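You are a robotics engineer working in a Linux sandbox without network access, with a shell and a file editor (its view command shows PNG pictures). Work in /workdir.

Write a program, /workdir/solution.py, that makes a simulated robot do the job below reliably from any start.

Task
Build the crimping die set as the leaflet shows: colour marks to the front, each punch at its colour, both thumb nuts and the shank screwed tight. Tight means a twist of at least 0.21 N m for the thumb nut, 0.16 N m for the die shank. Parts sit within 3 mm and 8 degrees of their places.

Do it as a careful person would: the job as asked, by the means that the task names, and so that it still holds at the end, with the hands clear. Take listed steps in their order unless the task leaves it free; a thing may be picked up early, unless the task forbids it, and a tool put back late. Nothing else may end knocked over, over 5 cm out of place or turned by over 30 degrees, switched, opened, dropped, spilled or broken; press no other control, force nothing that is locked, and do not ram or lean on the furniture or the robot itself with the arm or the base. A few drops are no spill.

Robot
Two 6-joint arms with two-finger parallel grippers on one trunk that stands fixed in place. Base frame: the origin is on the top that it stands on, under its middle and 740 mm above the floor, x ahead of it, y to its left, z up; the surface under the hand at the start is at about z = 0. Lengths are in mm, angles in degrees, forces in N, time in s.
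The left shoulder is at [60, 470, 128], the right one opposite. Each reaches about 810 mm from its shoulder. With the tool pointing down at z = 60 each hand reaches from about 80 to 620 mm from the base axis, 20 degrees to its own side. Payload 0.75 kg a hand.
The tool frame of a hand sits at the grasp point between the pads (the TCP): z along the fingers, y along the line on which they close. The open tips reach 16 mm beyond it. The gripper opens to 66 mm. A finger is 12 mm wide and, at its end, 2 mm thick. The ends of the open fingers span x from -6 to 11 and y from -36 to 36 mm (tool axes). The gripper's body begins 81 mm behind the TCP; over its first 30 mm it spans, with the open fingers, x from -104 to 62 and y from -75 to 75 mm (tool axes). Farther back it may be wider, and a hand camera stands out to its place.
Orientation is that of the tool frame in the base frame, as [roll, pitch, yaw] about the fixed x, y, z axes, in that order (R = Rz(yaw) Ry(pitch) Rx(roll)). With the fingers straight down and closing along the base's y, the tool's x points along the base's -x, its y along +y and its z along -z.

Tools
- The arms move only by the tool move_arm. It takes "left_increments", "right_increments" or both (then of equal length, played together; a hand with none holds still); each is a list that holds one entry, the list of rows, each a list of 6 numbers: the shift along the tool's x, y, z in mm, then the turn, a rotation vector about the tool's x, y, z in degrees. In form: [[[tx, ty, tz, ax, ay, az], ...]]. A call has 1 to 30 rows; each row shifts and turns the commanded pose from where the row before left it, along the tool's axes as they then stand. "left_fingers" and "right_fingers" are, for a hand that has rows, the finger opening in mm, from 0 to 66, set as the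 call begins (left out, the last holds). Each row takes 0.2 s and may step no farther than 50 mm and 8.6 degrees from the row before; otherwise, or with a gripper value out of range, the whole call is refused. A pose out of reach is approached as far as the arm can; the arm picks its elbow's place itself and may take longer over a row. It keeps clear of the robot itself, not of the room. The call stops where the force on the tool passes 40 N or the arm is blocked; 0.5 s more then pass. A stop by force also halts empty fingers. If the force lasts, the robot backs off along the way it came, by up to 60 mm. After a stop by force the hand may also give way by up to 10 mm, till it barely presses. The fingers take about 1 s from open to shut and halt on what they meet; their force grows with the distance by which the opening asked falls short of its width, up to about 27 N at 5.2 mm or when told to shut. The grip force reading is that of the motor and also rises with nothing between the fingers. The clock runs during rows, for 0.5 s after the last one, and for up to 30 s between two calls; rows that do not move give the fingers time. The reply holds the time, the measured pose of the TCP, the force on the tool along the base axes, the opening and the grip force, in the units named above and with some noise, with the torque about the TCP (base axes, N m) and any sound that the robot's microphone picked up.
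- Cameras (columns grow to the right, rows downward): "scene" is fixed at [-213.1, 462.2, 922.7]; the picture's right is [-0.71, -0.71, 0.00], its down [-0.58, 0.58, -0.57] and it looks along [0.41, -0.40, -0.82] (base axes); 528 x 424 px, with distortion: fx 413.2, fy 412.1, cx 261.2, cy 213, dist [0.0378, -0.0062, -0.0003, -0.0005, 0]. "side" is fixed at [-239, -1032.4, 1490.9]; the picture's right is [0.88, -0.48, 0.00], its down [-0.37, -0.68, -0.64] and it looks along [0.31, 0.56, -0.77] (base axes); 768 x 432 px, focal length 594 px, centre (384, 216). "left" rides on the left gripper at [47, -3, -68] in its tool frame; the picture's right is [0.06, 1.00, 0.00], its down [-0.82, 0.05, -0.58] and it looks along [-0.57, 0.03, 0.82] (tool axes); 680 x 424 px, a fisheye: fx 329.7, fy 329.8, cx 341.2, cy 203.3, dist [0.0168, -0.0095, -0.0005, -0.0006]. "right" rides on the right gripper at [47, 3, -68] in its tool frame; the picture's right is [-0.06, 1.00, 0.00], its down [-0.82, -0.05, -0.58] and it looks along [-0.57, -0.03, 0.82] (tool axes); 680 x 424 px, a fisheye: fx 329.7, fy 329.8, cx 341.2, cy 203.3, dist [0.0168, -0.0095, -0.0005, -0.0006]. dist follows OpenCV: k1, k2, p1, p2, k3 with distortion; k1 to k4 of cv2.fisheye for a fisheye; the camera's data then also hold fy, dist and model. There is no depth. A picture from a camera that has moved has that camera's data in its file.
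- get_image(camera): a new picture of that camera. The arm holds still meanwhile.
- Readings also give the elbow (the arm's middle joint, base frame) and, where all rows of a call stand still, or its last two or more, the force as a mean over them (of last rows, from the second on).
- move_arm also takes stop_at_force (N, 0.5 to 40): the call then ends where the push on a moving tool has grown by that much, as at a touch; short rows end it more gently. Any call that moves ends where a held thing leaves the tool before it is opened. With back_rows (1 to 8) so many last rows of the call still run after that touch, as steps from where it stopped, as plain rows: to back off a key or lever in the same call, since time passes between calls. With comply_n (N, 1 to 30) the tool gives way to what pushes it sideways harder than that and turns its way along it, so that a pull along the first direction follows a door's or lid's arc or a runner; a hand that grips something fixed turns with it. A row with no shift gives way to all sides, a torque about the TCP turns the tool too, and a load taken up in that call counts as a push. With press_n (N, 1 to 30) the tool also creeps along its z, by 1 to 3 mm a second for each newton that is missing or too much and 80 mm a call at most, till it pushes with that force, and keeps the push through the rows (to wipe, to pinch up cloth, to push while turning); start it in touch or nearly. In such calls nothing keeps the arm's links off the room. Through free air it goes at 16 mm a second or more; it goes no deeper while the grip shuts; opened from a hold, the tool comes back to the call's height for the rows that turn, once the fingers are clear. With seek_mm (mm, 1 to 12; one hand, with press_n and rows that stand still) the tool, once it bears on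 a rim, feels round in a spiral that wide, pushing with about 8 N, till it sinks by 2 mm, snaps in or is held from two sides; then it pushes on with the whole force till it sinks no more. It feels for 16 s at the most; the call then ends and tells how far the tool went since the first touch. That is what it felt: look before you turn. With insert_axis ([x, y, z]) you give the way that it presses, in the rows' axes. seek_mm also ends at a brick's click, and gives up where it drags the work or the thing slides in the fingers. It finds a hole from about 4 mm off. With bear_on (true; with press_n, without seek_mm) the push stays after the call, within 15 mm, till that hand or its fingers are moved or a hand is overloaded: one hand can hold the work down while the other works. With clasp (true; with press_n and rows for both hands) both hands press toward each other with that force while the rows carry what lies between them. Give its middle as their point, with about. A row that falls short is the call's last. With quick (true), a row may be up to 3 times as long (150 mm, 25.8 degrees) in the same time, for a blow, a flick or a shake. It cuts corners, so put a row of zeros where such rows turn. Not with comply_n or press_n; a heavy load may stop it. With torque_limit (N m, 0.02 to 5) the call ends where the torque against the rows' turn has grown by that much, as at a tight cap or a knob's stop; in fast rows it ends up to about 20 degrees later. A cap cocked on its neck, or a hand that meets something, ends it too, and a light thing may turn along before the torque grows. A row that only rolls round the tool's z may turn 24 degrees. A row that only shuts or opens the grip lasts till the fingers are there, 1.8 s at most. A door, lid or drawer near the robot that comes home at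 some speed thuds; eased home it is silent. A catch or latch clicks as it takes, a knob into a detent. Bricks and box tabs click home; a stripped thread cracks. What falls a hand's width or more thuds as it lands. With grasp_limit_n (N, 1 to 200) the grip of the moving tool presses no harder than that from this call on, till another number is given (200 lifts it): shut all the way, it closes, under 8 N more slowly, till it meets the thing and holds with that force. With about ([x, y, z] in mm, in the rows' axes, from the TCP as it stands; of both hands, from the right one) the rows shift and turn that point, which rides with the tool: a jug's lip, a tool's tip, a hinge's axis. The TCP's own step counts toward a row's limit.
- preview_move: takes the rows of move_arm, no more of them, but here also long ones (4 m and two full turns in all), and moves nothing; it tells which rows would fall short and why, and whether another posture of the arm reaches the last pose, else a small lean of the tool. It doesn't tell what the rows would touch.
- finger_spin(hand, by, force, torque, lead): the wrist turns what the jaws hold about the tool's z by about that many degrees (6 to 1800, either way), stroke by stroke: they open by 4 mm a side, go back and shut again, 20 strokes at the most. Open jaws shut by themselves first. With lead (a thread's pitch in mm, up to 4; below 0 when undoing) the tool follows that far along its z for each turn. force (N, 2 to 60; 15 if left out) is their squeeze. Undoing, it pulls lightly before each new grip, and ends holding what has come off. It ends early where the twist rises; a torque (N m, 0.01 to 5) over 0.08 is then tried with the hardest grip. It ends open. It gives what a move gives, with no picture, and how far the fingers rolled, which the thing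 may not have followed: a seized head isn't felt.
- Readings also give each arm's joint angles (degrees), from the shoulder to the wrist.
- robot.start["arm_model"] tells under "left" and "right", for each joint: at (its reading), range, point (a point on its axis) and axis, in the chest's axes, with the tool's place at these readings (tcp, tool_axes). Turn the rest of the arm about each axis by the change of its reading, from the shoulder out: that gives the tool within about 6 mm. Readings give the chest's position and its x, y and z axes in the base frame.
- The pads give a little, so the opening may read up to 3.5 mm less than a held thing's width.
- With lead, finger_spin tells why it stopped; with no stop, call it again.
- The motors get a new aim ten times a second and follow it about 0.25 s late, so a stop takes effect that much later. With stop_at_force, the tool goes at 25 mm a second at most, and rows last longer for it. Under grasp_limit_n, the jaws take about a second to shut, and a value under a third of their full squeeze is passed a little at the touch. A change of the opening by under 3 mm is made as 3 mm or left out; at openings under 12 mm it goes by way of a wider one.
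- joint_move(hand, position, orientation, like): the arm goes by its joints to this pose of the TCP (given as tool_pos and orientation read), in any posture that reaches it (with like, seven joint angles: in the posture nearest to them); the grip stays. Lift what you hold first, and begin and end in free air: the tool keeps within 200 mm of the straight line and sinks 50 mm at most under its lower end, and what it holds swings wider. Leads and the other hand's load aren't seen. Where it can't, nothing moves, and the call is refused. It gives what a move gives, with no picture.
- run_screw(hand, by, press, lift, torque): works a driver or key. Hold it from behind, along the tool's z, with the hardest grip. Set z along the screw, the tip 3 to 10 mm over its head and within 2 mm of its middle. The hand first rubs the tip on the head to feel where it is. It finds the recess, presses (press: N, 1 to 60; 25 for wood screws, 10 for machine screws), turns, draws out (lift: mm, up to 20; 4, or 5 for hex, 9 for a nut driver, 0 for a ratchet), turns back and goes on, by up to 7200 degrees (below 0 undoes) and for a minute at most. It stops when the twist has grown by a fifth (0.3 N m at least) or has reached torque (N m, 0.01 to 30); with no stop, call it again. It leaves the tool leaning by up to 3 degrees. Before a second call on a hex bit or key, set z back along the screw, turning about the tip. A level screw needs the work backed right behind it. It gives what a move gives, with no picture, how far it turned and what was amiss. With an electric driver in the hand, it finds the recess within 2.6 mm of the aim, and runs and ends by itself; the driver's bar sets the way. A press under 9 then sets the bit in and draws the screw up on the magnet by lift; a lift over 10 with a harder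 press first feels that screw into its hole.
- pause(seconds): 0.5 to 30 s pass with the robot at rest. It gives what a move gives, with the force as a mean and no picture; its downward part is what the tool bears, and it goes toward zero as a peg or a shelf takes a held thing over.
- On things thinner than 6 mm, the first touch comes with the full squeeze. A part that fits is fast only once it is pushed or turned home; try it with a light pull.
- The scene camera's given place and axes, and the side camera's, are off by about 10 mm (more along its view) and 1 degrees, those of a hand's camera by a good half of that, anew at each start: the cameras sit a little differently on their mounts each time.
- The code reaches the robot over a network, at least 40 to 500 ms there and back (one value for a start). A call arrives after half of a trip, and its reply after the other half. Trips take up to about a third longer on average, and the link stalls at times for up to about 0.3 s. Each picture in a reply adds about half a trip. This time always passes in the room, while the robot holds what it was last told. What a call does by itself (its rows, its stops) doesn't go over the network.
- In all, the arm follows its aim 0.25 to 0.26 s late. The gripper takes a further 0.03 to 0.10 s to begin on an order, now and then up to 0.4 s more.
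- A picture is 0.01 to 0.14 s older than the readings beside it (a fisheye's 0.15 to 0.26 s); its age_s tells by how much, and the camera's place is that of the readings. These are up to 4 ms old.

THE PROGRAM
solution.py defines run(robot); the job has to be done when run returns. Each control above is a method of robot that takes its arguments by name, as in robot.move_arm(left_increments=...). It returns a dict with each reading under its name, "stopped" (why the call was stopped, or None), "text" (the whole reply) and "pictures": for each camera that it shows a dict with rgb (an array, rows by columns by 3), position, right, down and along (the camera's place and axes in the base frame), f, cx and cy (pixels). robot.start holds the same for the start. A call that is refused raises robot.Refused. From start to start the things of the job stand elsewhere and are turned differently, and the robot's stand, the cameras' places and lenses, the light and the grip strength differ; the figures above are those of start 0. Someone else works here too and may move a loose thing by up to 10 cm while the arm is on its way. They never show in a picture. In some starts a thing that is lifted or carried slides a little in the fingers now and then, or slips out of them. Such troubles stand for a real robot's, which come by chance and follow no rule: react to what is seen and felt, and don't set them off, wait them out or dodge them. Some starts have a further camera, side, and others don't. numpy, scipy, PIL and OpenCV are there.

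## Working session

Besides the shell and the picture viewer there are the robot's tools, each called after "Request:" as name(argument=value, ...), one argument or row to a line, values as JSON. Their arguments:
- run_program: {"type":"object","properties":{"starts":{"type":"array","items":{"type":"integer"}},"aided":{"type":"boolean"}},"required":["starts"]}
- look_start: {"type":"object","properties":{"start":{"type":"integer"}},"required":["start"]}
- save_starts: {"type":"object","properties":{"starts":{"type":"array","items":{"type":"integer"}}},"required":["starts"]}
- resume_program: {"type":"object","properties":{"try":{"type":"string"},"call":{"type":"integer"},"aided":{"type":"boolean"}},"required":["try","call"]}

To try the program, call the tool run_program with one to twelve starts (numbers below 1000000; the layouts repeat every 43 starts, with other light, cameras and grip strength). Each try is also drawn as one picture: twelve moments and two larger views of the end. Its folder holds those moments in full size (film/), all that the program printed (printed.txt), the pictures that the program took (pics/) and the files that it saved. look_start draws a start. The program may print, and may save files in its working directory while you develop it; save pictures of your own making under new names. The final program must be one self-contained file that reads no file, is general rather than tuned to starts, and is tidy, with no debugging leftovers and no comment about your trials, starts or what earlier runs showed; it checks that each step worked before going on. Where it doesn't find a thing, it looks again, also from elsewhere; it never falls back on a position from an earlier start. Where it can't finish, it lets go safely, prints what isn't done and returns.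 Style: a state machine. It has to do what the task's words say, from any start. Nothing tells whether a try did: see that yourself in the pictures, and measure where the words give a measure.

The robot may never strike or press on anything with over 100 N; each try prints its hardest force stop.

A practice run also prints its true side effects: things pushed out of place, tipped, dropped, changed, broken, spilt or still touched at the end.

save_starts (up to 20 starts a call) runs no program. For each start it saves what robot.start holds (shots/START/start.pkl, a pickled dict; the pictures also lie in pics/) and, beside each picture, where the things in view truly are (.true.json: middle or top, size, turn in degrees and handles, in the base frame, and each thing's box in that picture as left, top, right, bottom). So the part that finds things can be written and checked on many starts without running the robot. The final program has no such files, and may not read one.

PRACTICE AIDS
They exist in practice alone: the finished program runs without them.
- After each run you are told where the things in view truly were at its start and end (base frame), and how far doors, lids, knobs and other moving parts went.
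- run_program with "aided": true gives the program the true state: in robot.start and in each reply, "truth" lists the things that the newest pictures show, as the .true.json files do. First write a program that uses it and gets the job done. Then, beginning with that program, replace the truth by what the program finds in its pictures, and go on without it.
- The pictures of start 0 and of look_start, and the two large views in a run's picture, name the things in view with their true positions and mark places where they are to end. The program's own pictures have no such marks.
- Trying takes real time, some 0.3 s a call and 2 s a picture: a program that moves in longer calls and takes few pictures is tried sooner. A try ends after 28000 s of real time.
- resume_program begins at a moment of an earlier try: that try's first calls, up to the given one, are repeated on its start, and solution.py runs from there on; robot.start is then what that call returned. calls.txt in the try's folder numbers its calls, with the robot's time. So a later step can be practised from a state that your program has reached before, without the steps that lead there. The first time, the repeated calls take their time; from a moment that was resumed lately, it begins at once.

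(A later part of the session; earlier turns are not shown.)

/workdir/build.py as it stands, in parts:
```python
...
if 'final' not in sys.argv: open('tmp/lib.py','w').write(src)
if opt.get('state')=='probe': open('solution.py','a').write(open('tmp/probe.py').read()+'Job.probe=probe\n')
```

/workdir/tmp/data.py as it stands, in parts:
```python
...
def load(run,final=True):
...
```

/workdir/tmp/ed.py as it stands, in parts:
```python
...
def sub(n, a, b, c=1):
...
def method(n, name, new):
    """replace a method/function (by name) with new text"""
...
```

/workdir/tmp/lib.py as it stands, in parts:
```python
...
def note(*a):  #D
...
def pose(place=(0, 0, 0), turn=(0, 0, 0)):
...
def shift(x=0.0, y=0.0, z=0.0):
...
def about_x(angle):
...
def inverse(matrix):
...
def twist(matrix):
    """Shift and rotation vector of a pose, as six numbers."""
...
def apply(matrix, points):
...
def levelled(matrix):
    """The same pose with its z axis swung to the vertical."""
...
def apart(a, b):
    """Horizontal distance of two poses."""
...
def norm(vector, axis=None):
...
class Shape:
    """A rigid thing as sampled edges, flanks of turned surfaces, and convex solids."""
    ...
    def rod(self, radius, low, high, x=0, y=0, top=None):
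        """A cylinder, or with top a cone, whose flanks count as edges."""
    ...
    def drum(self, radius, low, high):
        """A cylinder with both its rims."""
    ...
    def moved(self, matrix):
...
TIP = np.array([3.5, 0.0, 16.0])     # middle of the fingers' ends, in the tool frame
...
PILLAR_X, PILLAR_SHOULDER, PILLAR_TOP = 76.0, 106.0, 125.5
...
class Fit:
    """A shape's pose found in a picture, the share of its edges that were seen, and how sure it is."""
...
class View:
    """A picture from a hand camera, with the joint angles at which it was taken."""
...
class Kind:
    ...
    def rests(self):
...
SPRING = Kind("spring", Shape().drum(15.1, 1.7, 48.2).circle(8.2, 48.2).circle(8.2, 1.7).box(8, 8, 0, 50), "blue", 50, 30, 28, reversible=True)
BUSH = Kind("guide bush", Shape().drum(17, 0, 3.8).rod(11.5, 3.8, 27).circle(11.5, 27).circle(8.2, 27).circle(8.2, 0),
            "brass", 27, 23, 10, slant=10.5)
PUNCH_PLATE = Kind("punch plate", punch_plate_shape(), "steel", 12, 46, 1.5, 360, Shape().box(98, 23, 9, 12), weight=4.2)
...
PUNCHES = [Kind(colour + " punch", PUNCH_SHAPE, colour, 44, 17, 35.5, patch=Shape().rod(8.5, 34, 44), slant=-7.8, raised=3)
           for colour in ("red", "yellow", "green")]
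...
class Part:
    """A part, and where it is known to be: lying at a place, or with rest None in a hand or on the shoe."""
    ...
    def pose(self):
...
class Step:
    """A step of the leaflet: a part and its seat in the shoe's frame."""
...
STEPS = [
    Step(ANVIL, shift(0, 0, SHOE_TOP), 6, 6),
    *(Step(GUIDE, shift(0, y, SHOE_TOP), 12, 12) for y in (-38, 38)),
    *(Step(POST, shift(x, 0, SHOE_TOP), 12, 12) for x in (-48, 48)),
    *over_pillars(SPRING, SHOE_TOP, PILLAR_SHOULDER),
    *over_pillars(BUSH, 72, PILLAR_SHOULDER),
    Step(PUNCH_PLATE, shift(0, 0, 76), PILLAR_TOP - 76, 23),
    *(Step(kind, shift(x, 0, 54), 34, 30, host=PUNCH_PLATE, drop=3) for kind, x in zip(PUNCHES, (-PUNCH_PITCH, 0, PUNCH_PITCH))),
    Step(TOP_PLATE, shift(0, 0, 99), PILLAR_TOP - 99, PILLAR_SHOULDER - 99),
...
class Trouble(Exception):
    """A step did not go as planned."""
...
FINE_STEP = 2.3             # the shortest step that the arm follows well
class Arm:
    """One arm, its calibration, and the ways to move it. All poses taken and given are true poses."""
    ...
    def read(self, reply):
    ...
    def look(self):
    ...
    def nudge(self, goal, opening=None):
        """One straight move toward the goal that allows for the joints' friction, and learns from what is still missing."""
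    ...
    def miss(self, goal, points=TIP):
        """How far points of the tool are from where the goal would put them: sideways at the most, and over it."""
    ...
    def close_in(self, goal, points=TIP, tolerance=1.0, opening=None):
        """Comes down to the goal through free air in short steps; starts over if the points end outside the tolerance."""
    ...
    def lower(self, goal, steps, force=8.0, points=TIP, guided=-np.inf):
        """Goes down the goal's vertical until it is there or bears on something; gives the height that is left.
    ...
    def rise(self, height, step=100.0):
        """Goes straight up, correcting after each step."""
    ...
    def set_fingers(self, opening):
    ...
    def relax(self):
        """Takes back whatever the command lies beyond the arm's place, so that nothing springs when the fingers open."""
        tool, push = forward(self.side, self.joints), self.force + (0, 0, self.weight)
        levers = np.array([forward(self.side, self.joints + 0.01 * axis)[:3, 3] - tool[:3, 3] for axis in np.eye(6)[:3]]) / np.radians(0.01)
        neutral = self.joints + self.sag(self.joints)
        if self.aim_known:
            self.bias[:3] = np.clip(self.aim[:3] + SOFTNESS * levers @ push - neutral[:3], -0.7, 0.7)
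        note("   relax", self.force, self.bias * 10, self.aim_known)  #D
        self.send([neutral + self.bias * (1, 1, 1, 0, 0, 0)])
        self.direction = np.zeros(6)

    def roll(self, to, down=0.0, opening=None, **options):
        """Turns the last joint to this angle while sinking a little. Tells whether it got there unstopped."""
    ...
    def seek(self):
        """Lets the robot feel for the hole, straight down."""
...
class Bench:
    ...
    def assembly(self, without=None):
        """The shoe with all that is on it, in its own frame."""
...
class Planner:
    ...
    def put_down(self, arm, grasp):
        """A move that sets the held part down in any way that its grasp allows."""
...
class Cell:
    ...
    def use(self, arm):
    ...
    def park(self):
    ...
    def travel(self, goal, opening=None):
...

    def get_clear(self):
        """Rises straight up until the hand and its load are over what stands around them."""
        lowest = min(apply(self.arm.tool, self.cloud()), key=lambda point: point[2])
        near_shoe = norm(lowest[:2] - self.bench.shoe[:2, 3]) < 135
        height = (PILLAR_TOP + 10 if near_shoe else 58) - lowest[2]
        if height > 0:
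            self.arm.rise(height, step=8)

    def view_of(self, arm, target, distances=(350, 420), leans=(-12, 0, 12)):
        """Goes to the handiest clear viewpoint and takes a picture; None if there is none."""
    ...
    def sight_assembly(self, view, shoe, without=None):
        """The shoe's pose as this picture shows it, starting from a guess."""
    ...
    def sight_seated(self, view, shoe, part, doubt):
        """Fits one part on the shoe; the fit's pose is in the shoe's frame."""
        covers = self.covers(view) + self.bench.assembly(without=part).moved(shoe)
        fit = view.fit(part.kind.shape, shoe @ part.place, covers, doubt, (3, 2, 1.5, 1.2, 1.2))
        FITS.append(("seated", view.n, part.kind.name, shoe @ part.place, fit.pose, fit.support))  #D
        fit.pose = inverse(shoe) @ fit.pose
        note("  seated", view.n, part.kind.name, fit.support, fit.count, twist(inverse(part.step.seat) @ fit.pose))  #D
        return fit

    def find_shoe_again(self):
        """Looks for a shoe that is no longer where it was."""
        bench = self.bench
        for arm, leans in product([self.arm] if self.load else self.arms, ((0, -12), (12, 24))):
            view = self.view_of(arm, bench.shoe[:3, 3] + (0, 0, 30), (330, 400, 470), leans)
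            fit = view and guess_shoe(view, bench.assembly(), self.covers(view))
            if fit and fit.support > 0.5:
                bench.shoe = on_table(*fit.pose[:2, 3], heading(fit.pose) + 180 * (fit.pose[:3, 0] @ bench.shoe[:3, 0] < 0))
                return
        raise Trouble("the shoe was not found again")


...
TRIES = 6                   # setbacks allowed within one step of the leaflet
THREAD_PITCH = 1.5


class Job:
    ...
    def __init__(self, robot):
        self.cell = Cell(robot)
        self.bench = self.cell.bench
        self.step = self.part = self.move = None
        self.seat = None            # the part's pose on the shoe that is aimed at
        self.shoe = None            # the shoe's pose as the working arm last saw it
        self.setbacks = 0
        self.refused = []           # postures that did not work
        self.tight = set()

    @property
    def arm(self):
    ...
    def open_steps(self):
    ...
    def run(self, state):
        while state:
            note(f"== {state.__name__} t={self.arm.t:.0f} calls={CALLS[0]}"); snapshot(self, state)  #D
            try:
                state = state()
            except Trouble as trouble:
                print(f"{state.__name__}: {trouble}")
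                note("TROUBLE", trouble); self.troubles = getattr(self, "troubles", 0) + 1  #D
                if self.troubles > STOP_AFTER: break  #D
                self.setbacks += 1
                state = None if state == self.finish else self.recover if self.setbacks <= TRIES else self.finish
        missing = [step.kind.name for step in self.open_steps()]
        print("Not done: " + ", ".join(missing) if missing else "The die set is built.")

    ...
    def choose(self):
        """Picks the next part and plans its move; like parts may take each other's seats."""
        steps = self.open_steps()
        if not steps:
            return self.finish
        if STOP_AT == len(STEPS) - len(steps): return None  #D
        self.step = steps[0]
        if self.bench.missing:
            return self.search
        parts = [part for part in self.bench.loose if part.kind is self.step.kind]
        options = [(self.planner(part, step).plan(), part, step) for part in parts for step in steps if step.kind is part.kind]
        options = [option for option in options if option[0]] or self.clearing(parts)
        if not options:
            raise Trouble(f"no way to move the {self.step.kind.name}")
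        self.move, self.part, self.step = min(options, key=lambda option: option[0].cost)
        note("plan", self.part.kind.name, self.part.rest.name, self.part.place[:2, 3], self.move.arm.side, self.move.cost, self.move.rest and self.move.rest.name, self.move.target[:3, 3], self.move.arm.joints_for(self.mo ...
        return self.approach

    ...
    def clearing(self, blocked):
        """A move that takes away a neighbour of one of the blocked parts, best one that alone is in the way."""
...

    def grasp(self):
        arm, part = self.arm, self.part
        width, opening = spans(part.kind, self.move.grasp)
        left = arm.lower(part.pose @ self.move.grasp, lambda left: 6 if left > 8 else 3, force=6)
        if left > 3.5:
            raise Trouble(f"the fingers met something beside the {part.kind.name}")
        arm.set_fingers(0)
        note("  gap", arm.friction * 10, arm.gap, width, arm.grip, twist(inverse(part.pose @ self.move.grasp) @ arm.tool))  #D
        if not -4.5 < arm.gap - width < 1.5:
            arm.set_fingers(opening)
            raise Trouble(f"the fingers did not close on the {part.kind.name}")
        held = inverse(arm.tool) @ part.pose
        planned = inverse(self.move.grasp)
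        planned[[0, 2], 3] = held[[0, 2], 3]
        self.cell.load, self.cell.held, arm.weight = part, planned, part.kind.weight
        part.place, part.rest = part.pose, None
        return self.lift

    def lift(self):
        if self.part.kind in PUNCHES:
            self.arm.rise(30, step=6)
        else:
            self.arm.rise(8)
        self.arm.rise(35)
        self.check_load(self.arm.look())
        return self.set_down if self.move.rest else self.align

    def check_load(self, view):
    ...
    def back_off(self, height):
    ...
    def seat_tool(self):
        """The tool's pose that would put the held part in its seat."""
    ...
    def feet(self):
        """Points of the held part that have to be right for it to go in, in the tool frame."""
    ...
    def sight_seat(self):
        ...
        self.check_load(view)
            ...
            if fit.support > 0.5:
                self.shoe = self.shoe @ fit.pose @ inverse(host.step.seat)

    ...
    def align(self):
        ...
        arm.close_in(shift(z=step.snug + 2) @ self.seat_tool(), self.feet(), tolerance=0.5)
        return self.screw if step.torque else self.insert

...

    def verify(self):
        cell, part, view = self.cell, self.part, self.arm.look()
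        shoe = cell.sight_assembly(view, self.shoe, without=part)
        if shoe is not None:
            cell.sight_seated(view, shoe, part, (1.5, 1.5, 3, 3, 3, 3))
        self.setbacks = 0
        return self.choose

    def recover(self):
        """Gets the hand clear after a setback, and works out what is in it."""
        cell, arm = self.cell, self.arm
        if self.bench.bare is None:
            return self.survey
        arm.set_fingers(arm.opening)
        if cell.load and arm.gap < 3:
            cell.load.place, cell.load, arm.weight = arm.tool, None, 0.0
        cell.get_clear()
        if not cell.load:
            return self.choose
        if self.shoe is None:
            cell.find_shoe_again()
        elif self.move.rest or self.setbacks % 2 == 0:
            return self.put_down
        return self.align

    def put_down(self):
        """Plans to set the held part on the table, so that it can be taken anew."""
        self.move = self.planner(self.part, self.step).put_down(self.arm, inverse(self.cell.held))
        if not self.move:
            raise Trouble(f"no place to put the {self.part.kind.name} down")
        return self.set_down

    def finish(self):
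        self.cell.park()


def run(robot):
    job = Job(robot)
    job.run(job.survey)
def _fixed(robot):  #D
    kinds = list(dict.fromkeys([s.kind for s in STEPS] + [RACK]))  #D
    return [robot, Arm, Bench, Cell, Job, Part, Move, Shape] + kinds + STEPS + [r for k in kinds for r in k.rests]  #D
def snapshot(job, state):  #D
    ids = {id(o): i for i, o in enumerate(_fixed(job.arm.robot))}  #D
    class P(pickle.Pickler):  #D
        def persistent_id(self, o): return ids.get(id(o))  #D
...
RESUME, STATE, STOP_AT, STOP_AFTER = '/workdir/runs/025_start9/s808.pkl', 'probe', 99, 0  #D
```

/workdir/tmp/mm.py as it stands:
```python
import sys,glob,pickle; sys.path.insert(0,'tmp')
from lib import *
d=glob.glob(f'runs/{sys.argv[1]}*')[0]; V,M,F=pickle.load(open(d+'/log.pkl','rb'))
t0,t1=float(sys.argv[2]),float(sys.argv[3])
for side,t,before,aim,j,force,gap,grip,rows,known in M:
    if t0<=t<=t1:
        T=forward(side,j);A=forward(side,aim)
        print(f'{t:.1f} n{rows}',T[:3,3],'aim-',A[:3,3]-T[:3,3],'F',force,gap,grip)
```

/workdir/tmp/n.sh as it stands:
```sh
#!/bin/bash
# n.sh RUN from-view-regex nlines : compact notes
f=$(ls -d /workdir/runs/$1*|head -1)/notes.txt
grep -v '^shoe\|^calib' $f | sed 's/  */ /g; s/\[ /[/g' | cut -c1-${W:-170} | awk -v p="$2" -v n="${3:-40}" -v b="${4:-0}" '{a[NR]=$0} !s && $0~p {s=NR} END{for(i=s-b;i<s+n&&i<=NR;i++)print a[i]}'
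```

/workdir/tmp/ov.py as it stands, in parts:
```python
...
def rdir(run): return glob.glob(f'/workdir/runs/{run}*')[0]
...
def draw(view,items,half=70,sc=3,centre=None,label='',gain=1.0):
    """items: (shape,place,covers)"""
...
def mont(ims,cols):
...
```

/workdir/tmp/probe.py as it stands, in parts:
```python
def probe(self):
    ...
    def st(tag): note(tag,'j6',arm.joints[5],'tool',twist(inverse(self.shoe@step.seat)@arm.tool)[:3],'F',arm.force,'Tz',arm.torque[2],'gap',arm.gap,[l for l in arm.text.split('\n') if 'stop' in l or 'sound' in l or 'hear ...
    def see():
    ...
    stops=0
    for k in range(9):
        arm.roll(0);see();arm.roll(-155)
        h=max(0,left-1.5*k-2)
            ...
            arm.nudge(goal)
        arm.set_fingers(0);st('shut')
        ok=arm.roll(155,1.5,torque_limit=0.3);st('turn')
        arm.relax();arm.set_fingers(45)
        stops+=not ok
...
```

```bash
cd /workdir && W=200 tmp/n.sh 029 '==' 70 | grep -v '^ shoe\|^back'
```

```text
== probe t=956 calls=808
 lower n0.7/18.9:-0 n0.7/16.0:-0 g0.8/14.1:0 g0.8/10.6:1 g0.8/10.5:2 g0.8/9.4:6
down j6 -4.58 tool [-0.2 -0.2 27.5] F [-2.9 -4.1 5.8] Tz -0.07 gap 29.90 []
r2 j6 154.58 tool [2.2 -0. 26.2] F [-6.2 -10.5 4.4] Tz 0.12 gap 29.40 []
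 relax [-6.2 -10.5 4.4] [-1.9 -2.1 7. -0.7 1.7 -0.8] True
open j6 154.58 tool [2.5 -0.2 26. ] F [3.2 6. 0.8] Tz -0.02 gap 43.50 []
 seated 0 thumb nut 0.65 62 [-0.2 0.3 6.7 -0.2 -0.4 -0. ]
shut j6 -153.77 tool [-0.1 1.1 29.1] F [0.9 -1.4 2.6] Tz 0.00 gap 29.90 []
turn j6 154.39 tool [-1.1 0. 28. ] F [0.3 -0.8 0.5] Tz 0.09 gap 29.40 []
 relax [0.3 -0.8 0.5] [0.8 3.1 3.3 1.1 -0.2 0.1] True
 seated 1 thumb nut 0.63 62 [-0.3 0.3 5.4 -0.6 -0.8 -0. ]
shut j6 -155.05 tool [0.3 0.8 27.7] F [3. 7.8 1.2] Tz 0.00 gap 30.40 []
turn j6 154.66 tool [0.3 0.6 27. ] F [2. 0.3 0.4] Tz 0.08 gap 30.40 []
 relax [2. 0.3 0.4] [-2.3 -3.7 4.4 -0.4 -3.3 0.1] True
 seated 2 thumb nut 0.61 62 [-0.3 0.4 4.3 -0.9 -0.7 -0. ]
shut j6 -154.28 tool [0.2 0.5 27.2] F [2.3 1.4 5.1] Tz 0.08 gap 29.90 []
turn j6 154.69 tool [-0.1 0.4 26.3] F [0.9 -2.5 0.7] Tz 0.10 gap 29.70 []
 relax [0.9 -2.5 0.7] [-1.6 5.5 7. -0.4 -4.9 1.1] True
 seated 3 thumb nut 0.63 62 [-0.3 0.4 3.2 -0.1 -0.6 -0. ]
shut j6 -154.65 tool [0.4 0.1 23. ] F [2.3 3. -0.5] Tz -0.05 gap 29.40 []
turn j6 154.98 tool [0.1 0.2 22. ] F [5.2 4.4 -0.2] Tz 0.09 gap 29.40 []
 relax [5.2 4.4 -0.2] [-2.6 -2.1 7. -1.2 -7.2 1.1] True
 seated 4 thumb nut 0.66 62 [-0.4 0.7 1.8 -0. -0.6 -0. ]
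shut j6 -153.83 tool [0.7 0.4 23. ] F [2.3 2. 3.9] Tz -0.03 gap 30.10 []
turn j6 154.57 tool [0.8 0.6 22.1] F [1.7 1.4 2.4] Tz 0.06 gap 30.10 []
 relax [1.7 1.4 2.4] [1.2 0. 7. -0.5 -10. -2.5] True
 seated 5 thumb nut 0.67 63 [0. 0.4 1.1 0.2 -1.1 0. ]
shut j6 -154.38 tool [0.9 -0.3 19.2] F [-0.9 0.6 5. ] Tz 0.02 gap 30.10 []
turn j6 154.39 tool [1. 0.4 18.2] F [-1.3 -1.9 0.7] Tz 0.08 gap 30.10 []
 relax [-1.3 -1.9 0.7] [0.1 4.8 7. 0.6 -11.2 -2.1] True
 seated 6 thumb nut 0.69 52 [-0.2 0.4 0.1 -0.2 -0.9 0. ]
shut j6 -154.34 tool [0.3 0.6 21.6] F [1.5 6.7 0.2] Tz -0.06 gap 29.40 []
STOPPED right move_arm stopped in row 22 (right hand): the torque grew by the amount asked; the commanded pose is now the measured one []
turn j6 13.57 tool [1.3 -0.1 20.9] F [0.2 1.7 2. ] Tz -0.26 gap 29.40 ['stopped in row 22 (right hand): the torque grew by the amount asked; the commanded pose is now the measured one']
 relax [0.2 1.7 2. ] [-0.1 3.9 16.3 1.3 -13.8 -2. ] False
 seated 7 thumb nut 0.64 50 [-0.2 0.4 -0.8 -0.4 -0.9 0. ]
shut j6 -155.78 tool [0.7 0.3 19.6] F [-2.2 -5.6 0.1] Tz -0.09 gap 30.10 []
STOPPED right move_arm stopped in row 4 (right hand): the torque grew by the amount asked; the commanded pose is now the measured one []
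turn j6 -134.83 tool [0.1 1.2 19.9] F [-0.1 2.6 1.5] Tz -0.24 gap 29.40 ['stopped in row 4 (right hand): the torque grew by the amount asked; the commanded pose is now the measured one']
 relax [-0.1 2.6 1.5] [-0.9 7. 9.3 2.1 -5.7 2.7] False
 seated 8 thumb nut 0.52 54 [0.5 0.1 0.4 0.2 -0. 0. ]
```

```bash
cd /workdir && python - <<'E'
s=open('tmp/probe.py').read()
s=s.replace("""        ok=arm.roll(155,1.5,torque_limit=0.3);st('turn')
""","""        if k==6:
            arm.roll(-25,0.6);out=[]
            for a in range(-21,100,4):
                arm.roll(a);out.append(f'{arm.joints[5]:.0f}:{arm.torque[2]:.2f}:{arm.gap:.1f}'+''.join(l for l in arm.text.split('\\n') if not l.startswith(('left_','right_','chest','t:'))))
            note(*out);arm.set_fingers(45);arm.roll(0);arm.set_fingers(0);out=[]
            for a in range(-2,-60,-3):
                arm.roll(a);out.append(f'{arm.joints[5]:.0f}:{arm.torque[2]:.2f}')
            note(*out);arm.set_fingers(45)
            return
        ok=arm.roll(155,1.5,torque_limit=0.3)
""").replace("arm.roll(0);see();arm.roll(-155)","arm.roll(-155)").replace(";st('shut')","")
open('tmp/probe.py','w').write(s)
E
python build.py after=0 r=025_start9/808 state=probe
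```

```text
(no output)
```

Request:
resume_program(
  try="025_start9",
  call=808,
)

```text
start 9: the program ran to its end; ended at 1190 s after 125 calls; force stops 1, the hardest at 47 N; side effects: none; picture: runs/030_start9/film.png
truly, at the start (base frame, mm): die shoe middle [307.0, 43.0, 63.0], turned -96.0 degrees; anvil middle [262.0, 226.0, 12.0], turned -8.0 degrees; strip guide middle [429.0, 9.0, 10.0], turned -105.0 degrees; stop post middle [331.0, 270.0, 20.0], turned 6.0 degrees; die spring middle [142.0, 215.0, 25.0], turned 68.0 degrees; guide bush middle [543.0, 449.0, 14.0], turned 60.0 degrees; strip guide middle [184.0, -80.0, 10.0], turned -41.0 degrees; stop post middle [176.0, 359.0, 20.0], turned 138.0 degrees; die spring middle [455.0, 314.0, 25.0], turned 158.0 degrees; guide bush middle [285.0, 308.0, 14.0], turned -175.0 degrees; punch plate middle [441.0, 158.0, 6.0], turned 82.0 degrees; wire punch middle [191.0, -319.0, 26.0], turned -82.0 degrees; sleeve punch middle [179.0, -236.0, 26.0], turned -82.0 degrees; trim punch middle [185.0, -277.0, 26.0], turned -82.0 degrees; top plate middle [482.0, -168.0, 11.0], turned 106.0 degrees; thumb nut middle [268.0, -195.0, 8.0], turned -121.0 degrees
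truly, at the end (base frame, mm): die shoe middle [310.0, 49.0, 63.0], turned -95.0 degrees; anvil middle [311.0, 49.0, 34.0], turned -95.0 degrees; strip guide middle [273.0, 53.0, 32.0], turned -95.0 degrees; stop post middle [306.0, 1.0, 42.0], turned -49.0 degrees; die spring middle [317.0, 126.0, 47.0], turned 41.0 degrees; strip guide middle [348.0, 46.0, 32.0], turned -95.0 degrees; stop post middle [315.0, 97.0, 42.0], turned -95.0 degrees; die spring middle [304.0, -27.0, 47.0], turned 116.0 degrees; guide bush middle [317.0, 125.0, 86.0], turned 176.0 degrees; punch plate middle [309.0, 48.0, 83.0], turned -95.0 degrees; wire punch middle [165.0, -22.0, 7.0], turned -59.0 degrees; top plate middle [310.0, 49.0, 110.0], turned 85.0 degrees; thumb nut middle [268.0, -195.0, 8.0], turned -121.0 degrees; thumb nut middle [304.0, -26.0, 117.0], turned -73.0 degrees; die shank middle [384.0, -364.0, 13.0], turned -53.0 degrees; punch block middle [185.0, -278.0, 15.0], turned -82.0 degrees
Not done: thumb nut, thumb nut, shank
```

```bash
cd /workdir && W=900 tmp/n.sh 030 '==' 70 | grep -v '^ shoe\|^back\|relax' | tail -3
```

```text
-21:0.11:29.4right joints allow a turn about the tool's z of: [190.0, -150.0] -17:0.12:29.4right joints allow a turn about the tool's z of: [190.0, -150.0] -13:0.10:29.4right joints allow a turn about the tool's z of: [180.0, -160.0] -9:0.18:29.4right joints allow a turn about the tool's z of: [180.0, -160.0] -5:0.16:29.4right joints allow a turn about the tool's z of: [180.0, -170.0] -2:0.26:29.4right joints allow a turn about the tool's z of: [170.0, -170.0] 3:0.27:29.4right joints allow a turn about the tool's z of: [170.0, -170.0] 7:0.28:29.4right joints allow a turn about the tool's z of: [160.0, -180.0] 11:0.36:29.4right joints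 allow a turn about the tool's z of: [160.0, -180.0] 14:0.45:29.4right joints allow a turn about the tool's z of: [160.0, -190.0] 18:0.57:29.4right joints allow a turn about the tool's z of: [150.0, -190.0] 22:0.59:29.7right joints allow a turn about the tool
-2:-0.07 -4:-0.07 -7:-0.10 -10:-0.23 -13:-0.27 -16:-0.22 -19:-0.24 -23:-0.25 -26:-0.23 -29:-0.18 -31:-0.19 -34:-0.20 -37:-0.19 -40:-0.18 -44:-0.15 -47:-0.14 -50:-0.13 -53:-0.12 -55:-0.08 -59:-0.06
STOPPED right move_arm stopped in row 1 (right hand): the force on the tool passed its limit at 47 N (the readings are from after the stop); the commanded pose is now the measured one []
```

```bash
cd /workdir && grep -v '^  shoe\|relax' runs/030_start9/notes.txt | tail -4 | head -2 | sed 's/right joints allow a turn about the tool.s z of: \[[^]]*\]//g' | cut -c1-900; tail -4 runs/030_start9/calls.txt; python tmp/mm.py 030 1180 1200; python tmp/mm.py 030 1138 1168 | cut -c1-100 | awk 'NR%3==0'
```

```text
STOPPED right move_arm stopped in row 2 (right hand): the held thing left the tool; the commanded pose is now the measured one []
-21:0.11:29.4 -17:0.12:29.4 -13:0.10:29.4 -9:0.18:29.4 -5:0.16:29.4 -2:0.26:29.4 3:0.27:29.4 7:0.28:29.4 11:0.36:29.4 14:0.45:29.4 18:0.57:29.4 22:0.59:29.7 26:0.53:29.9 30:0.46:29.9 35:0.37:29.9 39:0.20:29.7 43:0.31:29.2 46:0.41:29.2 50:0.47:29.2 55:0.17:28.5 59:-0.08:27.4 63:0.03:26.7 67:0.07:26.0 71:0.17:25.8 76:0.02:0.0stopped in row 2 (right hand): the held thing left the tool; the commanded pose is now the measured one 79:0.04:0.0 82:0.06:0.0 86:0.05:0.0 91:0.06:0.0 94:0.09:0.0 99:0.10:0.0
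930 1187.5 s move_arm
931 1188.4 s move_arm
932 1189.4 s move_arm
933 1190.3 s move_armTraceback (most recent call last):
  File "/workdir/tmp/mm.py", line 3, in <module>
    d=glob.glob(f'runs/{sys.argv[1]}*')[0]; V,M,F=pickle.load(open(d+'/log.pkl','rb'))
                                                              ~~~~^^^^^^^^^^^^^^^^^^^
FileNotFoundError: [Errno 2] No such file or directory: 'runs/030_start9/log.pkl'
Traceback (most recent call last):
  File "/workdir/tmp/mm.py", line 3, in <module>
    d=glob.glob(f'runs/{sys.argv[1]}*')[0]; V,M,F=pickle.load(open(d+'/log.pkl','rb'))
                                                              ~~~~^^^^^^^^^^^^^^^^^^^
FileNotFoundError: [Errno 2] No such file or directory: 'runs/030_start9/log.pkl'
```

```bash
cd /workdir && cat > tmp/e.py <<'E'
import sys; sys.path.insert(0,'tmp')
from ed import *
sub(4,"Step(PUNCH_PLATE, shift(0, 0, 76), PILLAR_TOP - 76, 23)","Step(PUNCH_PLATE, shift(0, 0, 77), PILLAR_TOP - 77, 22)")
sub(4,"shift(x, 0, 54), 34, 30","shift(x, 0, 55), 34, 30")
sub(4,"Shape().drum(17, 0, 3.8).rod(11.5, 3.8, 27)","Shape().drum(17, 0, 5).rod(11.5, 5, 27)")
sub(9,"self.shoe @ fit.pose @ inverse(host.step.seat)","self.shoe @ fit.pose @ inverse(host.place)")
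sub(9,"THREAD_PITCH = 1.5\n","""THREAD_PITCH, THREAD_LENGTH = 1.25, 7.6
STROKE = 150.0              # how far the wrist turns either way when it screws
SPARE_TORQUE = 0.11         # applied beyond what counts as tight, in N m
""")
sub(9,"        self.tight = set()\n","        self.tight = set()\n        self.idle_torque = 0.1      # what the wrist reads while it turns freely\n")
sub(9,"        return self.screw if step.torque else self.insert","        return self.insert")
sub(9,'''        self.step = steps[0]
''','''        self.step = steps[0]
        if self.part and self.part.step is self.step:
            return self.return_to_thread
''')
sub(9,'''        options = [option for option in options if option[0]] or self.clearing(parts)
''','''        options = [option for option in options if option[0]]
        if not options and self.refused:
            self.refused.clear()
            return self.choose
        options = options or self.clearing(parts)
''')
sub(9,"        steps = self.open_steps()\n        if not steps:","        steps = sorted(self.open_steps(), key=lambda step: not (self.part and self.part.step is step))\n        if not steps:")
sub(9,'''        if left > 3.5:
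            raise Trouble(f"the fingers met something beside the {part.kind.name}")''','''        if left > 3.5:
            self.refuse()
            raise Trouble(f"the fingers met something beside the {part.kind.name}")''')
sub(9,'''            arm.set_fingers(opening)
            raise''','''            arm.set_fingers(opening)
            self.refuse()
            raise''')
sub(9,'''    def grasp(self):''','''    def refuse(self):
        """Notes that the part could not be taken like this; its place is to be found anew."""
        self.refused.append((self.arm.side, self.arm.joints))
        self.part.rest = None

    def grasp(self):''')
sub(9,"        self.arm.rise(35)\n","        self.arm.rise(35)\n        self.cell.get_clear(0)\n")
sub(8,"def get_clear(self):","def get_clear(self, over_table=58):")
sub(8,"if near_shoe else 58)","if near_shoe else over_table)")
sub(8,"near_shoe = norm(lowest[:2] - self.bench.shoe[:2, 3]) < 135","near_shoe = (abs(apply(inverse(self.bench.shoe), lowest))[:2] < (115, 57)).all()")
method(9,'insert','''
    def height_left(self):
        return self.arm.miss(self.seat_tool(), self.feet())[1]

    def insert(self):
        """Lowers the part into its seat, or onto its thread; where it sticks, the hand feels for the way in."""
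        arm, step = self.arm, self.step
        allowed = THREAD_LENGTH + 3.5 if step.torque else step.drop + 3
        arm.lower(shift(z=-3) @ self.seat_tool(), lambda left: FINE_STEP if left > step.snug else 3 if left < 11 or step.torque else 7,
                  force=4 if step.torque else 7, points=self.feet(), guided=step.snug - 3)
        self.check_load(arm.look())
        note("  left", self.height_left())  #D
        if self.height_left() > allowed:
            arm.seek()
            self.check_load(arm.look())
            note("  seek", *arm.miss(self.seat_tool(), self.feet()))  #D
        if self.height_left() > allowed:
            raise Trouble(f"the {step.kind.name} sticks {self.height_left():.0f} mm over its seat")
        return self.start_thread if step.torque else self.release
''')
method(9,'screw','''
    def start_thread(self):
        """Gives the part its first turn while it is still pressed onto the stud."""
        arm, part = self.arm, self.part
        arm.roll(min(STROKE, arm.joints[5] + 120), down=0.5, torque_limit=0.2)
        self.let_go(14)
        part.step, part.place = self.step, shift(z=THREAD_LENGTH) @ self.seat
        return self.run_down

    def around_thread(self):
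        """The tool's pose in which the fingers lie around the part on its thread, rolled as they are."""
        tool = levelled(self.arm.tool @ about_x(180)) @ about_x(180)
        height = max(self.part.place[2, 3], self.step.seat[2, 3] + 3) + self.part.kind.pinch + TIP[2]
        tool[:3, 3] = apply(self.shoe, np.r_[self.step.seat[:2, 3], height])
        return tool

    def return_to_thread(self):
        """Brings the open hand back to a part that is on its thread but not tight yet."""
        cell, arm = self.cell, self.arm
        cell.find_shoe_again()
        cell.use(self.move.arm)
        self.shoe = self.bench.shoe
        cell.travel(shift(z=30) @ self.shoe @ self.seat @ self.move.grasp, self.part.kind.width + 16)
        if not self.sight_thread():
            self.part.step, self.part.place = None, arm.tool
            raise Trouble(f"the {self.part.kind.name} is not on its thread")
        arm.close_in(shift(z=20) @ self.around_thread())
        arm.lower(self.around_thread(), lambda left: 4, force=5)
        return self.run_down

    def sight_thread(self):
        """Measures how far the part on the thread still is from its seat; tells whether it is seen there."""
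        cell, part, view = self.cell, self.part, self.arm.look()
        shoe = cell.sight_assembly(view, self.shoe, without=part)
        if shoe is None:
            return False
        fit = cell.sight_seated(view, shoe, part, (0.7, 0.7, 3, 1, 1, 1))
        self.shoe, part.place = shoe, shift(z=np.clip(fit.pose[2, 3] - self.seat[2, 3], 0, THREAD_LENGTH)) @ self.seat
        return fit.support > 0.35

    def regrip(self, angle):
        """Turns the open hand to this angle, centres it on the part and shuts it."""
        arm, kind = self.arm, self.part.kind
        arm.roll(angle)
        goal = self.around_thread()
        for _ in range(4):
            aside, over = arm.miss(goal, (0, 0, 8))
            if aside < 1 and abs(over) < 1.8:
                break
            arm.nudge(goal)
        arm.set_fingers(0)
        note("  regrip", *arm.miss(goal, (0, 0, 8)), arm.gap, arm.force)  #D
        if abs(arm.gap - kind.width) > 2.5:
            self.let_go(14)
            raise Trouble(f"the fingers did not close on the {kind.name}")

    def run_down(self):
        """Screws the part down, stroke by stroke, until it starts to resist."""
        arm, part = self.arm, self.part
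        for _ in range(12):
            arm.roll(0)
            if not self.sight_thread():
                raise Trouble(f"the {part.kind.name} is not seen on its thread")
            self.regrip(-STROKE)
            lead = THREAD_PITCH * STROKE / 180
            free = arm.roll(STROKE, down=lead + 1, torque_limit=0.15)
            note("  stroke", free, arm.joints[5], arm.torque[2], arm.gap, arm.force)  #D
            resisting = not free or arm.torque[2] > self.idle_torque + 0.1
            if not resisting:
                self.idle_torque = 0.7 * self.idle_torque + 0.3 * arm.torque[2]
            self.let_go(14)
            if resisting:
                return self.tighten
            part.place = shift(z=-lead) @ part.place
        raise Trouble(f"the {part.kind.name} does not come to its seat")

    def tighten(self):
        """Turns on in small steps, never back, until the twist is safely over what is asked."""
        arm, step = self.arm, self.step
        arm.roll(0)
        if not self.sight_thread():
            raise Trouble(f"the {step.kind.name} is not seen on its thread")
        self.regrip(0)
        gap, twists = arm.gap, [0.0]
        while twists[-1] < step.torque + SPARE_TORQUE and twists[-1] > max(twists) - 0.1 and arm.gap > gap - 1.3 and len(twists) < 25:
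            arm.roll(arm.aim[5] + 3.5)
            twists.append(arm.torque[2] - self.idle_torque)
        note("  tighten", self.idle_torque, np.array(twists) * 10, arm.gap, arm.force)  #D
        arm.set_fingers(arm.gap + 14)
        arm.relax()
        if max(twists) < 0.08:
            return self.run_down
        if self.part.place[2, 3] > self.seat[2, 3] + 3.5:
            raise Trouble(f"the {step.kind.name} jams before its seat")
        if max(twists) < step.torque + SPARE_TORQUE / 2:
            raise Trouble(f"the fingers slipped on the {step.kind.name}")
        self.tight.add(step)
        self.part.place = self.seat
        self.back_off(45)
        return self.verify
''')
method(9,'let_go','''
    def let_go(self, by=11):
        self.arm.weight = 0.0
        self.arm.relax()
        self.arm.set_fingers(self.arm.gap + by)
        self.cell.load = None
''')
method(9,'verify','''
    def verify(self):
        """Checks that the part sits in its seat: from where the hand is, then from elsewhere."""
        cell, part, found = self.cell, self.part, Fit(self.seat)
        target = apply(self.shoe @ self.seat, (0, 0, part.kind.height / 2))
        for leans in (None, (15, 25), (-12, 0)):
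            view = cell.view_of(self.arm, target, (170, 210, 260), leans) if leans else self.arm.look()
            shoe = view and cell.sight_assembly(view, self.bench.shoe, without=part)
            if shoe is not None:
                fit = cell.sight_seated(view, shoe, part, (1.5, 1.5, 3, 3, 3, 3))
                off = twist(inverse(self.seat) @ fit.pose)
                if fit.support > 0.45 and norm(off[:2]) < 3 and off[2] < 4 and norm(off[3:]) < 7:
                    self.setbacks, self.refused, self.shoe = 0, [], shoe
                    return self.choose
                found = max(found, cell.sight_proud(view, shoe, part), key=lambda fit: fit.support)
        self.tight.discard(self.step)
        part.step, part.place = None, self.bench.shoe @ found.pose
        if found.support > 0.55:
            part.rest = part.kind.rests[0]
            part.place = part.place @ inverse(part.rest.part)
        raise Trouble(f"the {part.kind.name} does not sit in its seat")
''')
sub(8,'''    def find_shoe_again(self):''','''    def sight_proud(self, view, shoe, part):
        """The best fit of a part that may have stuck somewhere over its seat, in the shoe's frame."""
        starts = (Part(part.kind, None, shift(z=z) @ part.place, part.step) for z in np.arange(4, part.step.entry + 5, 4))
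        covers = self.covers(view) + self.bench.assembly(without=part).moved(shoe)
        fits = [view.fit(part.kind.shape, shoe @ start.place, covers, (3, 3, 2, 5, 5, 5)) for start in starts]
        best = max(fits, key=lambda fit: fit.support)
        return Fit(inverse(shoe) @ best.pose, best.support)

    def find_shoe_again(self):''')
sub(8,'''        starts = (Part(part.kind, None, shift(z=z) @ part.place, part.step) for z in np.arange(4, part.step.entry + 5, 4))
''','')
sub(8,"shoe @ start.place, covers, (3, 3, 2, 5, 5, 5)) for start in starts]","shoe @ shift(z=z) @ part.place, covers, (3, 3, 2, 5, 5, 5)) for z in np.arange(4, part.step.entry + 5, 4)]")
sub(8,"twist(inverse(part.step.seat) @ fit.pose))  #D","twist(inverse(part.step.seat) @ fit.pose)[:5])  #D")
method(9,'recover','''
    def recover(self):
        """Gets the hand clear after a setback, and works out what is in it."""
        cell, arm, part = self.cell, self.arm, self.part
        if self.bench.bare is None:
            return self.survey
        arm.set_fingers(arm.opening)
        lost = cell.load and arm.gap < 3
        if lost:
            part.place, cell.load, arm.weight = arm.tool @ cell.held, None, 0.0
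            note("LOST", part.kind.name, part.place[:3, 3], apply(inverse(self.bench.shoe), part.place[:3, 3]))  #D
        cell.get_clear()
        if lost and not self.move.rest and apart(part.place, self.bench.shoe @ self.step.seat) < 15:
            part.step, part.place, self.shoe = self.step, self.seat, self.bench.shoe
            return self.return_to_thread if self.step.torque else self.verify
        if not cell.load:
            return self.choose
        if self.shoe is None:
            cell.find_shoe_again()
        elif self.move.rest or (self.setbacks % 3 == 0 and part.kind not in PUNCHES):
            return self.put_down
        return self.align
''')
method(9,'finish','''
    def finish(self):
        """Sets down whatever is still in the hand, and takes the hands clear."""
        if self.cell.load:
            try:
                self.cell.get_clear()
                self.put_down()()
            except Trouble:
                self.arm.lower(shift(z=-400) @ self.arm.tool, lambda left: 6, force=4)
                self.let_go()
        self.cell.get_clear()
        self.cell.park()
''')
sub(9,"                if self.troubles > STOP_AFTER: break  #D\n","                if self.troubles > STOP_AFTER: break  #D\n")
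sub(5,'''        note("   relax", self.force, self.bias * 10, self.aim_known)  #D\n''','')
E
python tmp/e.py; python build.py after=3 r=024_start9/505
```

```text
(no output)
```

Request:
resume_program(
  try="024_start9",
  call=505,
)

```text
start 9: the program ran to its end; ended at 1153 s after 378 calls; force stops 0; side effects: none; picture: runs/031_start9/film.png
truly, at the start (base frame, mm): die shoe middle [307.0, 43.0, 63.0], turned -96.0 degrees; anvil middle [262.0, 226.0, 12.0], turned -8.0 degrees; strip guide middle [429.0, 9.0, 10.0], turned -105.0 degrees; stop post middle [331.0, 270.0, 20.0], turned 6.0 degrees; die spring middle [142.0, 215.0, 25.0], turned 68.0 degrees; guide bush middle [543.0, 449.0, 14.0], turned 60.0 degrees; strip guide middle [184.0, -80.0, 10.0], turned -41.0 degrees; stop post middle [176.0, 359.0, 20.0], turned 138.0 degrees; die spring middle [455.0, 314.0, 25.0], turned 158.0 degrees; guide bush middle [285.0, 308.0, 14.0], turned -175.0 degrees; punch plate middle [441.0, 158.0, 6.0], turned 82.0 degrees; wire punch middle [191.0, -319.0, 26.0], turned -82.0 degrees; sleeve punch middle [179.0, -236.0, 26.0], turned -82.0 degrees; trim punch middle [185.0, -277.0, 26.0], turned -82.0 degrees; top plate middle [482.0, -168.0, 11.0], turned 106.0 degrees; thumb nut middle [268.0, -195.0, 8.0], turned -121.0 degrees
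truly, at the end (base frame, mm): die shoe middle [307.0, 43.0, 63.0], turned -96.0 degrees; anvil middle [307.0, 43.0, 34.0], turned -96.0 degrees; strip guide middle [269.0, 47.0, 32.0], turned -96.0 degrees; stop post middle [302.0, -5.0, 42.0], turned -50.0 degrees; die spring middle [315.0, 120.0, 47.0], turned 40.0 degrees; guide bush middle [300.0, -33.0, 86.0], turned -7.0 degrees; strip guide middle [345.0, 39.0, 32.0], turned -96.0 degrees; stop post middle [312.0, 90.0, 42.0], turned -95.0 degrees; die spring middle [300.0, -33.0, 47.0], turned 115.0 degrees; guide bush middle [315.0, 119.0, 86.0], turned 175.0 degrees; punch plate middle [308.0, 42.0, 83.0], turned -96.0 degrees; wire punch middle [310.0, 67.0, 77.0], turned -119.0 degrees; sleeve punch middle [308.0, 42.0, 77.0], turned -72.0 degrees; trim punch middle [306.0, 18.0, 77.0], turned -57.0 degrees; top plate middle [307.0, 43.0, 110.0], turned 84.0 degrees; thumb nut middle [268.0, -195.0, 8.0], turned -121.0 degrees
tighten: the fingers slipped on the thumb nut
return_to_thread: the shoe was not found again
return_to_thread: the shoe was not found again
return_to_thread: the shoe was not found again
Not done: thumb nut, thumb nut, shank
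```

```bash
cd /workdir && W=200 tmp/n.sh 031 'plan thumb' 75 | grep -v '^ shoe\|^ load\|^ part' | cut -c1-230; grep '^plan\|left \|seek' runs/031_start9/notes.txt | grep -v lower| sed 's/  */ /g' | cut -c1-130
```

```text
plan thumb nut upright [340.7 -232.6] right 0.00 None [295.9 -29.6 109. ] [62.7 29.7 66.3 -2.6 82.7 -4.1]
== approach t=871 calls=734
 close n0.4/4.4 g0.6/-0.0
 close g0.7/3.8 g0.9/1.8 g0.5/-1.2
== grasp t=883 calls=743
 lower g0.4/8.5:2 g0.3/1.8:2 g0.6/0.5:2
 gap [3.1 6.4 4.5 0.4 0.5 2.4] 30.10 31.23 33.10 [-0.3 -0.2 0. -0.2 -0.1 -0.4]
== lift t=888 calls=747
== align t=890 calls=750
 close n1.5/6.2 n0.2/-1.1
 close g0.2/4.1 g0.2/2.2 g0.1/-0.7
== insert t=898 calls=758
 lower g0.2/19.3:1 g0.4/17.1:2 g0.4/12.8:2 g0.5/11.4:2 g0.6/10.5:7
 left 7.57
== start_thread t=902 calls=764
== run_down t=908 calls=767
 seated 41 thumb nut 0.47 62 [-0.1 -0.8 8.4 0.5 -0.2]
 regrip 1.23 0.58 29.90 [0.1 -1.1 0.1]
 stroke True 149.33 0.11 29.90 [0.7 -1.2 2.1]
 seated 42 thumb nut 0.61 62 [-0.2 -0.7 6.6 -0.1 -0.3]
 regrip 0.76 -0.86 29.70 [-3.4 -5.4 0.3]
 stroke True 149.37 0.08 29.40 [-1.5 -1.5 5.6]
 seated 43 thumb nut 0.45 62 [-0.2 -0.2 6.1 0.5 0.1]
 regrip 0.31 -1.61 29.40 [3.5 6.1 2.5]
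 stroke True 149.24 0.08 29.40 [3.2 4.4 2.9]
 seated 44 thumb nut 0.50 62 [0. -0.8 5.5 -0. -0.6]
 regrip 0.99 1.20 29.40 [-3.4 -3.9 0.5]
 stroke True 149.35 0.08 29.40 [-3. -2.2 4.9]
 seated 45 thumb nut 0.60 62 [-0.7 -0.6 3.5 -0.3 -0.5]
 regrip 1.44 -0.58 29.40 [0.3 -2.8 2.3]
 stroke True 149.15 0.08 29.40 [-1.7 -2.9 4.4]
 seated 46 thumb nut 0.39 62 [0.1 -0. 3.3 0. -0.2]
 regrip 0.73 -1.20 29.40 [2.3 7.7 0.1]
 stroke True 149.14 0.12 29.40 [1.6 5.1 0.4]
 seated 47 thumb nut 0.68 62 [-0.6 -0.3 0.6 -0.6 -0.5]
 regrip 0.84 0.18 29.40 [-0.2 -2.3 3. ]
STOPPED right move_arm stopped in row 5 (right hand): the torque grew by the amount asked; the commanded pose is now the measured one []
 stroke False 112.31 -0.31 29.40 [-0.1 0.1 -0.2]
== tighten t=1082 calls=840
 seated 48 thumb nut 0.55 53 [-0.6 -0.4 -0.4 -0.3 -0.5]
 regrip 0.63 1.91 30.10 [-3.7 -5. 1.4]
 tighten 0.10 [0. 2.6 2. 1.2] 30.10 [-2.9 -5.2 -0.4]
TROUBLE the fingers slipped on the thumb nut
== recover t=1098 calls=853
== choose t=1102 calls=857
== return_to_thread t=1102 calls=857
TROUBLE the shoe was not found again
== recover t=1115 calls=865
== choose t=1117 calls=866
== return_to_thread t=1117 calls=866
TROUBLE the shoe was not found again
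== recover t=1134 calls=874
== choose t=1136 calls=875
== return_to_thread t=1136 calls=875
TROUBLE the shoe was not found again
plan red punch upright [ 189.3 -318.1] right 3.43 None [305.4 70.8 55. ] [66. 38.1 58.4 -1.3 64.2 -1. ]
 left 1.31
plan yellow punch upright [ 176.5 -233.2] right 1.05 None [302.5 46.5 55. ] [ 64.5 40. 53.6 1. 75.6 -18. ]
 left -1.21
plan green punch upright [ 182.4 -274.7] right 1.02 None [300.1 21.7 55. ] [ 63.6 34. 64.1 1.1 71.1 -19.1]
 left -0.57
plan top plate upright [ 481.1 -163.1] right 10.24 upright [150. 0. 0.] [80. 32.8 83.4 -2.7 62.6 22.7]
plan top plate upright [150. 0.] left 0.11 None [302.5 46. 99. ] [-59.9 28.7 69.8 -1.7 80.9 36. ]
 left 0.86
plan thumb nut upright [ 340.7 -232.6] right 0.00 None [295.9 -29.6 109. ] [62.7 29.7 66.3 -2.6 82.7 -4.1]
 left 7.57
```

```bash
cd /workdir && cat > tmp/fv.py <<'E'
import sys; sys.path.insert(0,'tmp')
from ov import *
KINDS={s.kind.name:s.kind for s in STEPS}
def fits(run):
    d=rdir(run);V,M,F=pickle.load(open(d+'/log.pkl','rb'));return d,V,F
def view(d,V,n):
    v=V[n];a=Arm.__new__(Arm);a.side,a.errors,a.joints,a.gap=v['side'],v['errors'],v['joints'],v['gap']
    w=View(a,np.load(f'{d}/v{n:03d}.npy'));w.n=n;return w
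if __name__=='__main__':
    ims=[];half,sc,cols=float(sys.argv[1]),float(sys.argv[2]),int(sys.argv[3])
    for run,idx in zip(sys.argv[4::2],sys.argv[5::2]):
        d,V,F=fits(run)
        for n in eval(idx):
            f=[f for f in F if f[1]==n and f[0]!='shoe'];f=f[0] if f[0][0]=='load' else f[-1];v=view(d,V,n)
            ims.append(draw(v,[(KINDS[f[2]].shape,f[4],v.covers())],half,sc,label=f'{f[0]} {f[5]:.2f}'))
    mont(ims,cols)
E
python tmp/fv.py 85 2.1 3 031 "[36,41,46]" 025 "[59,61,67]"
```

```text
(no output)
```

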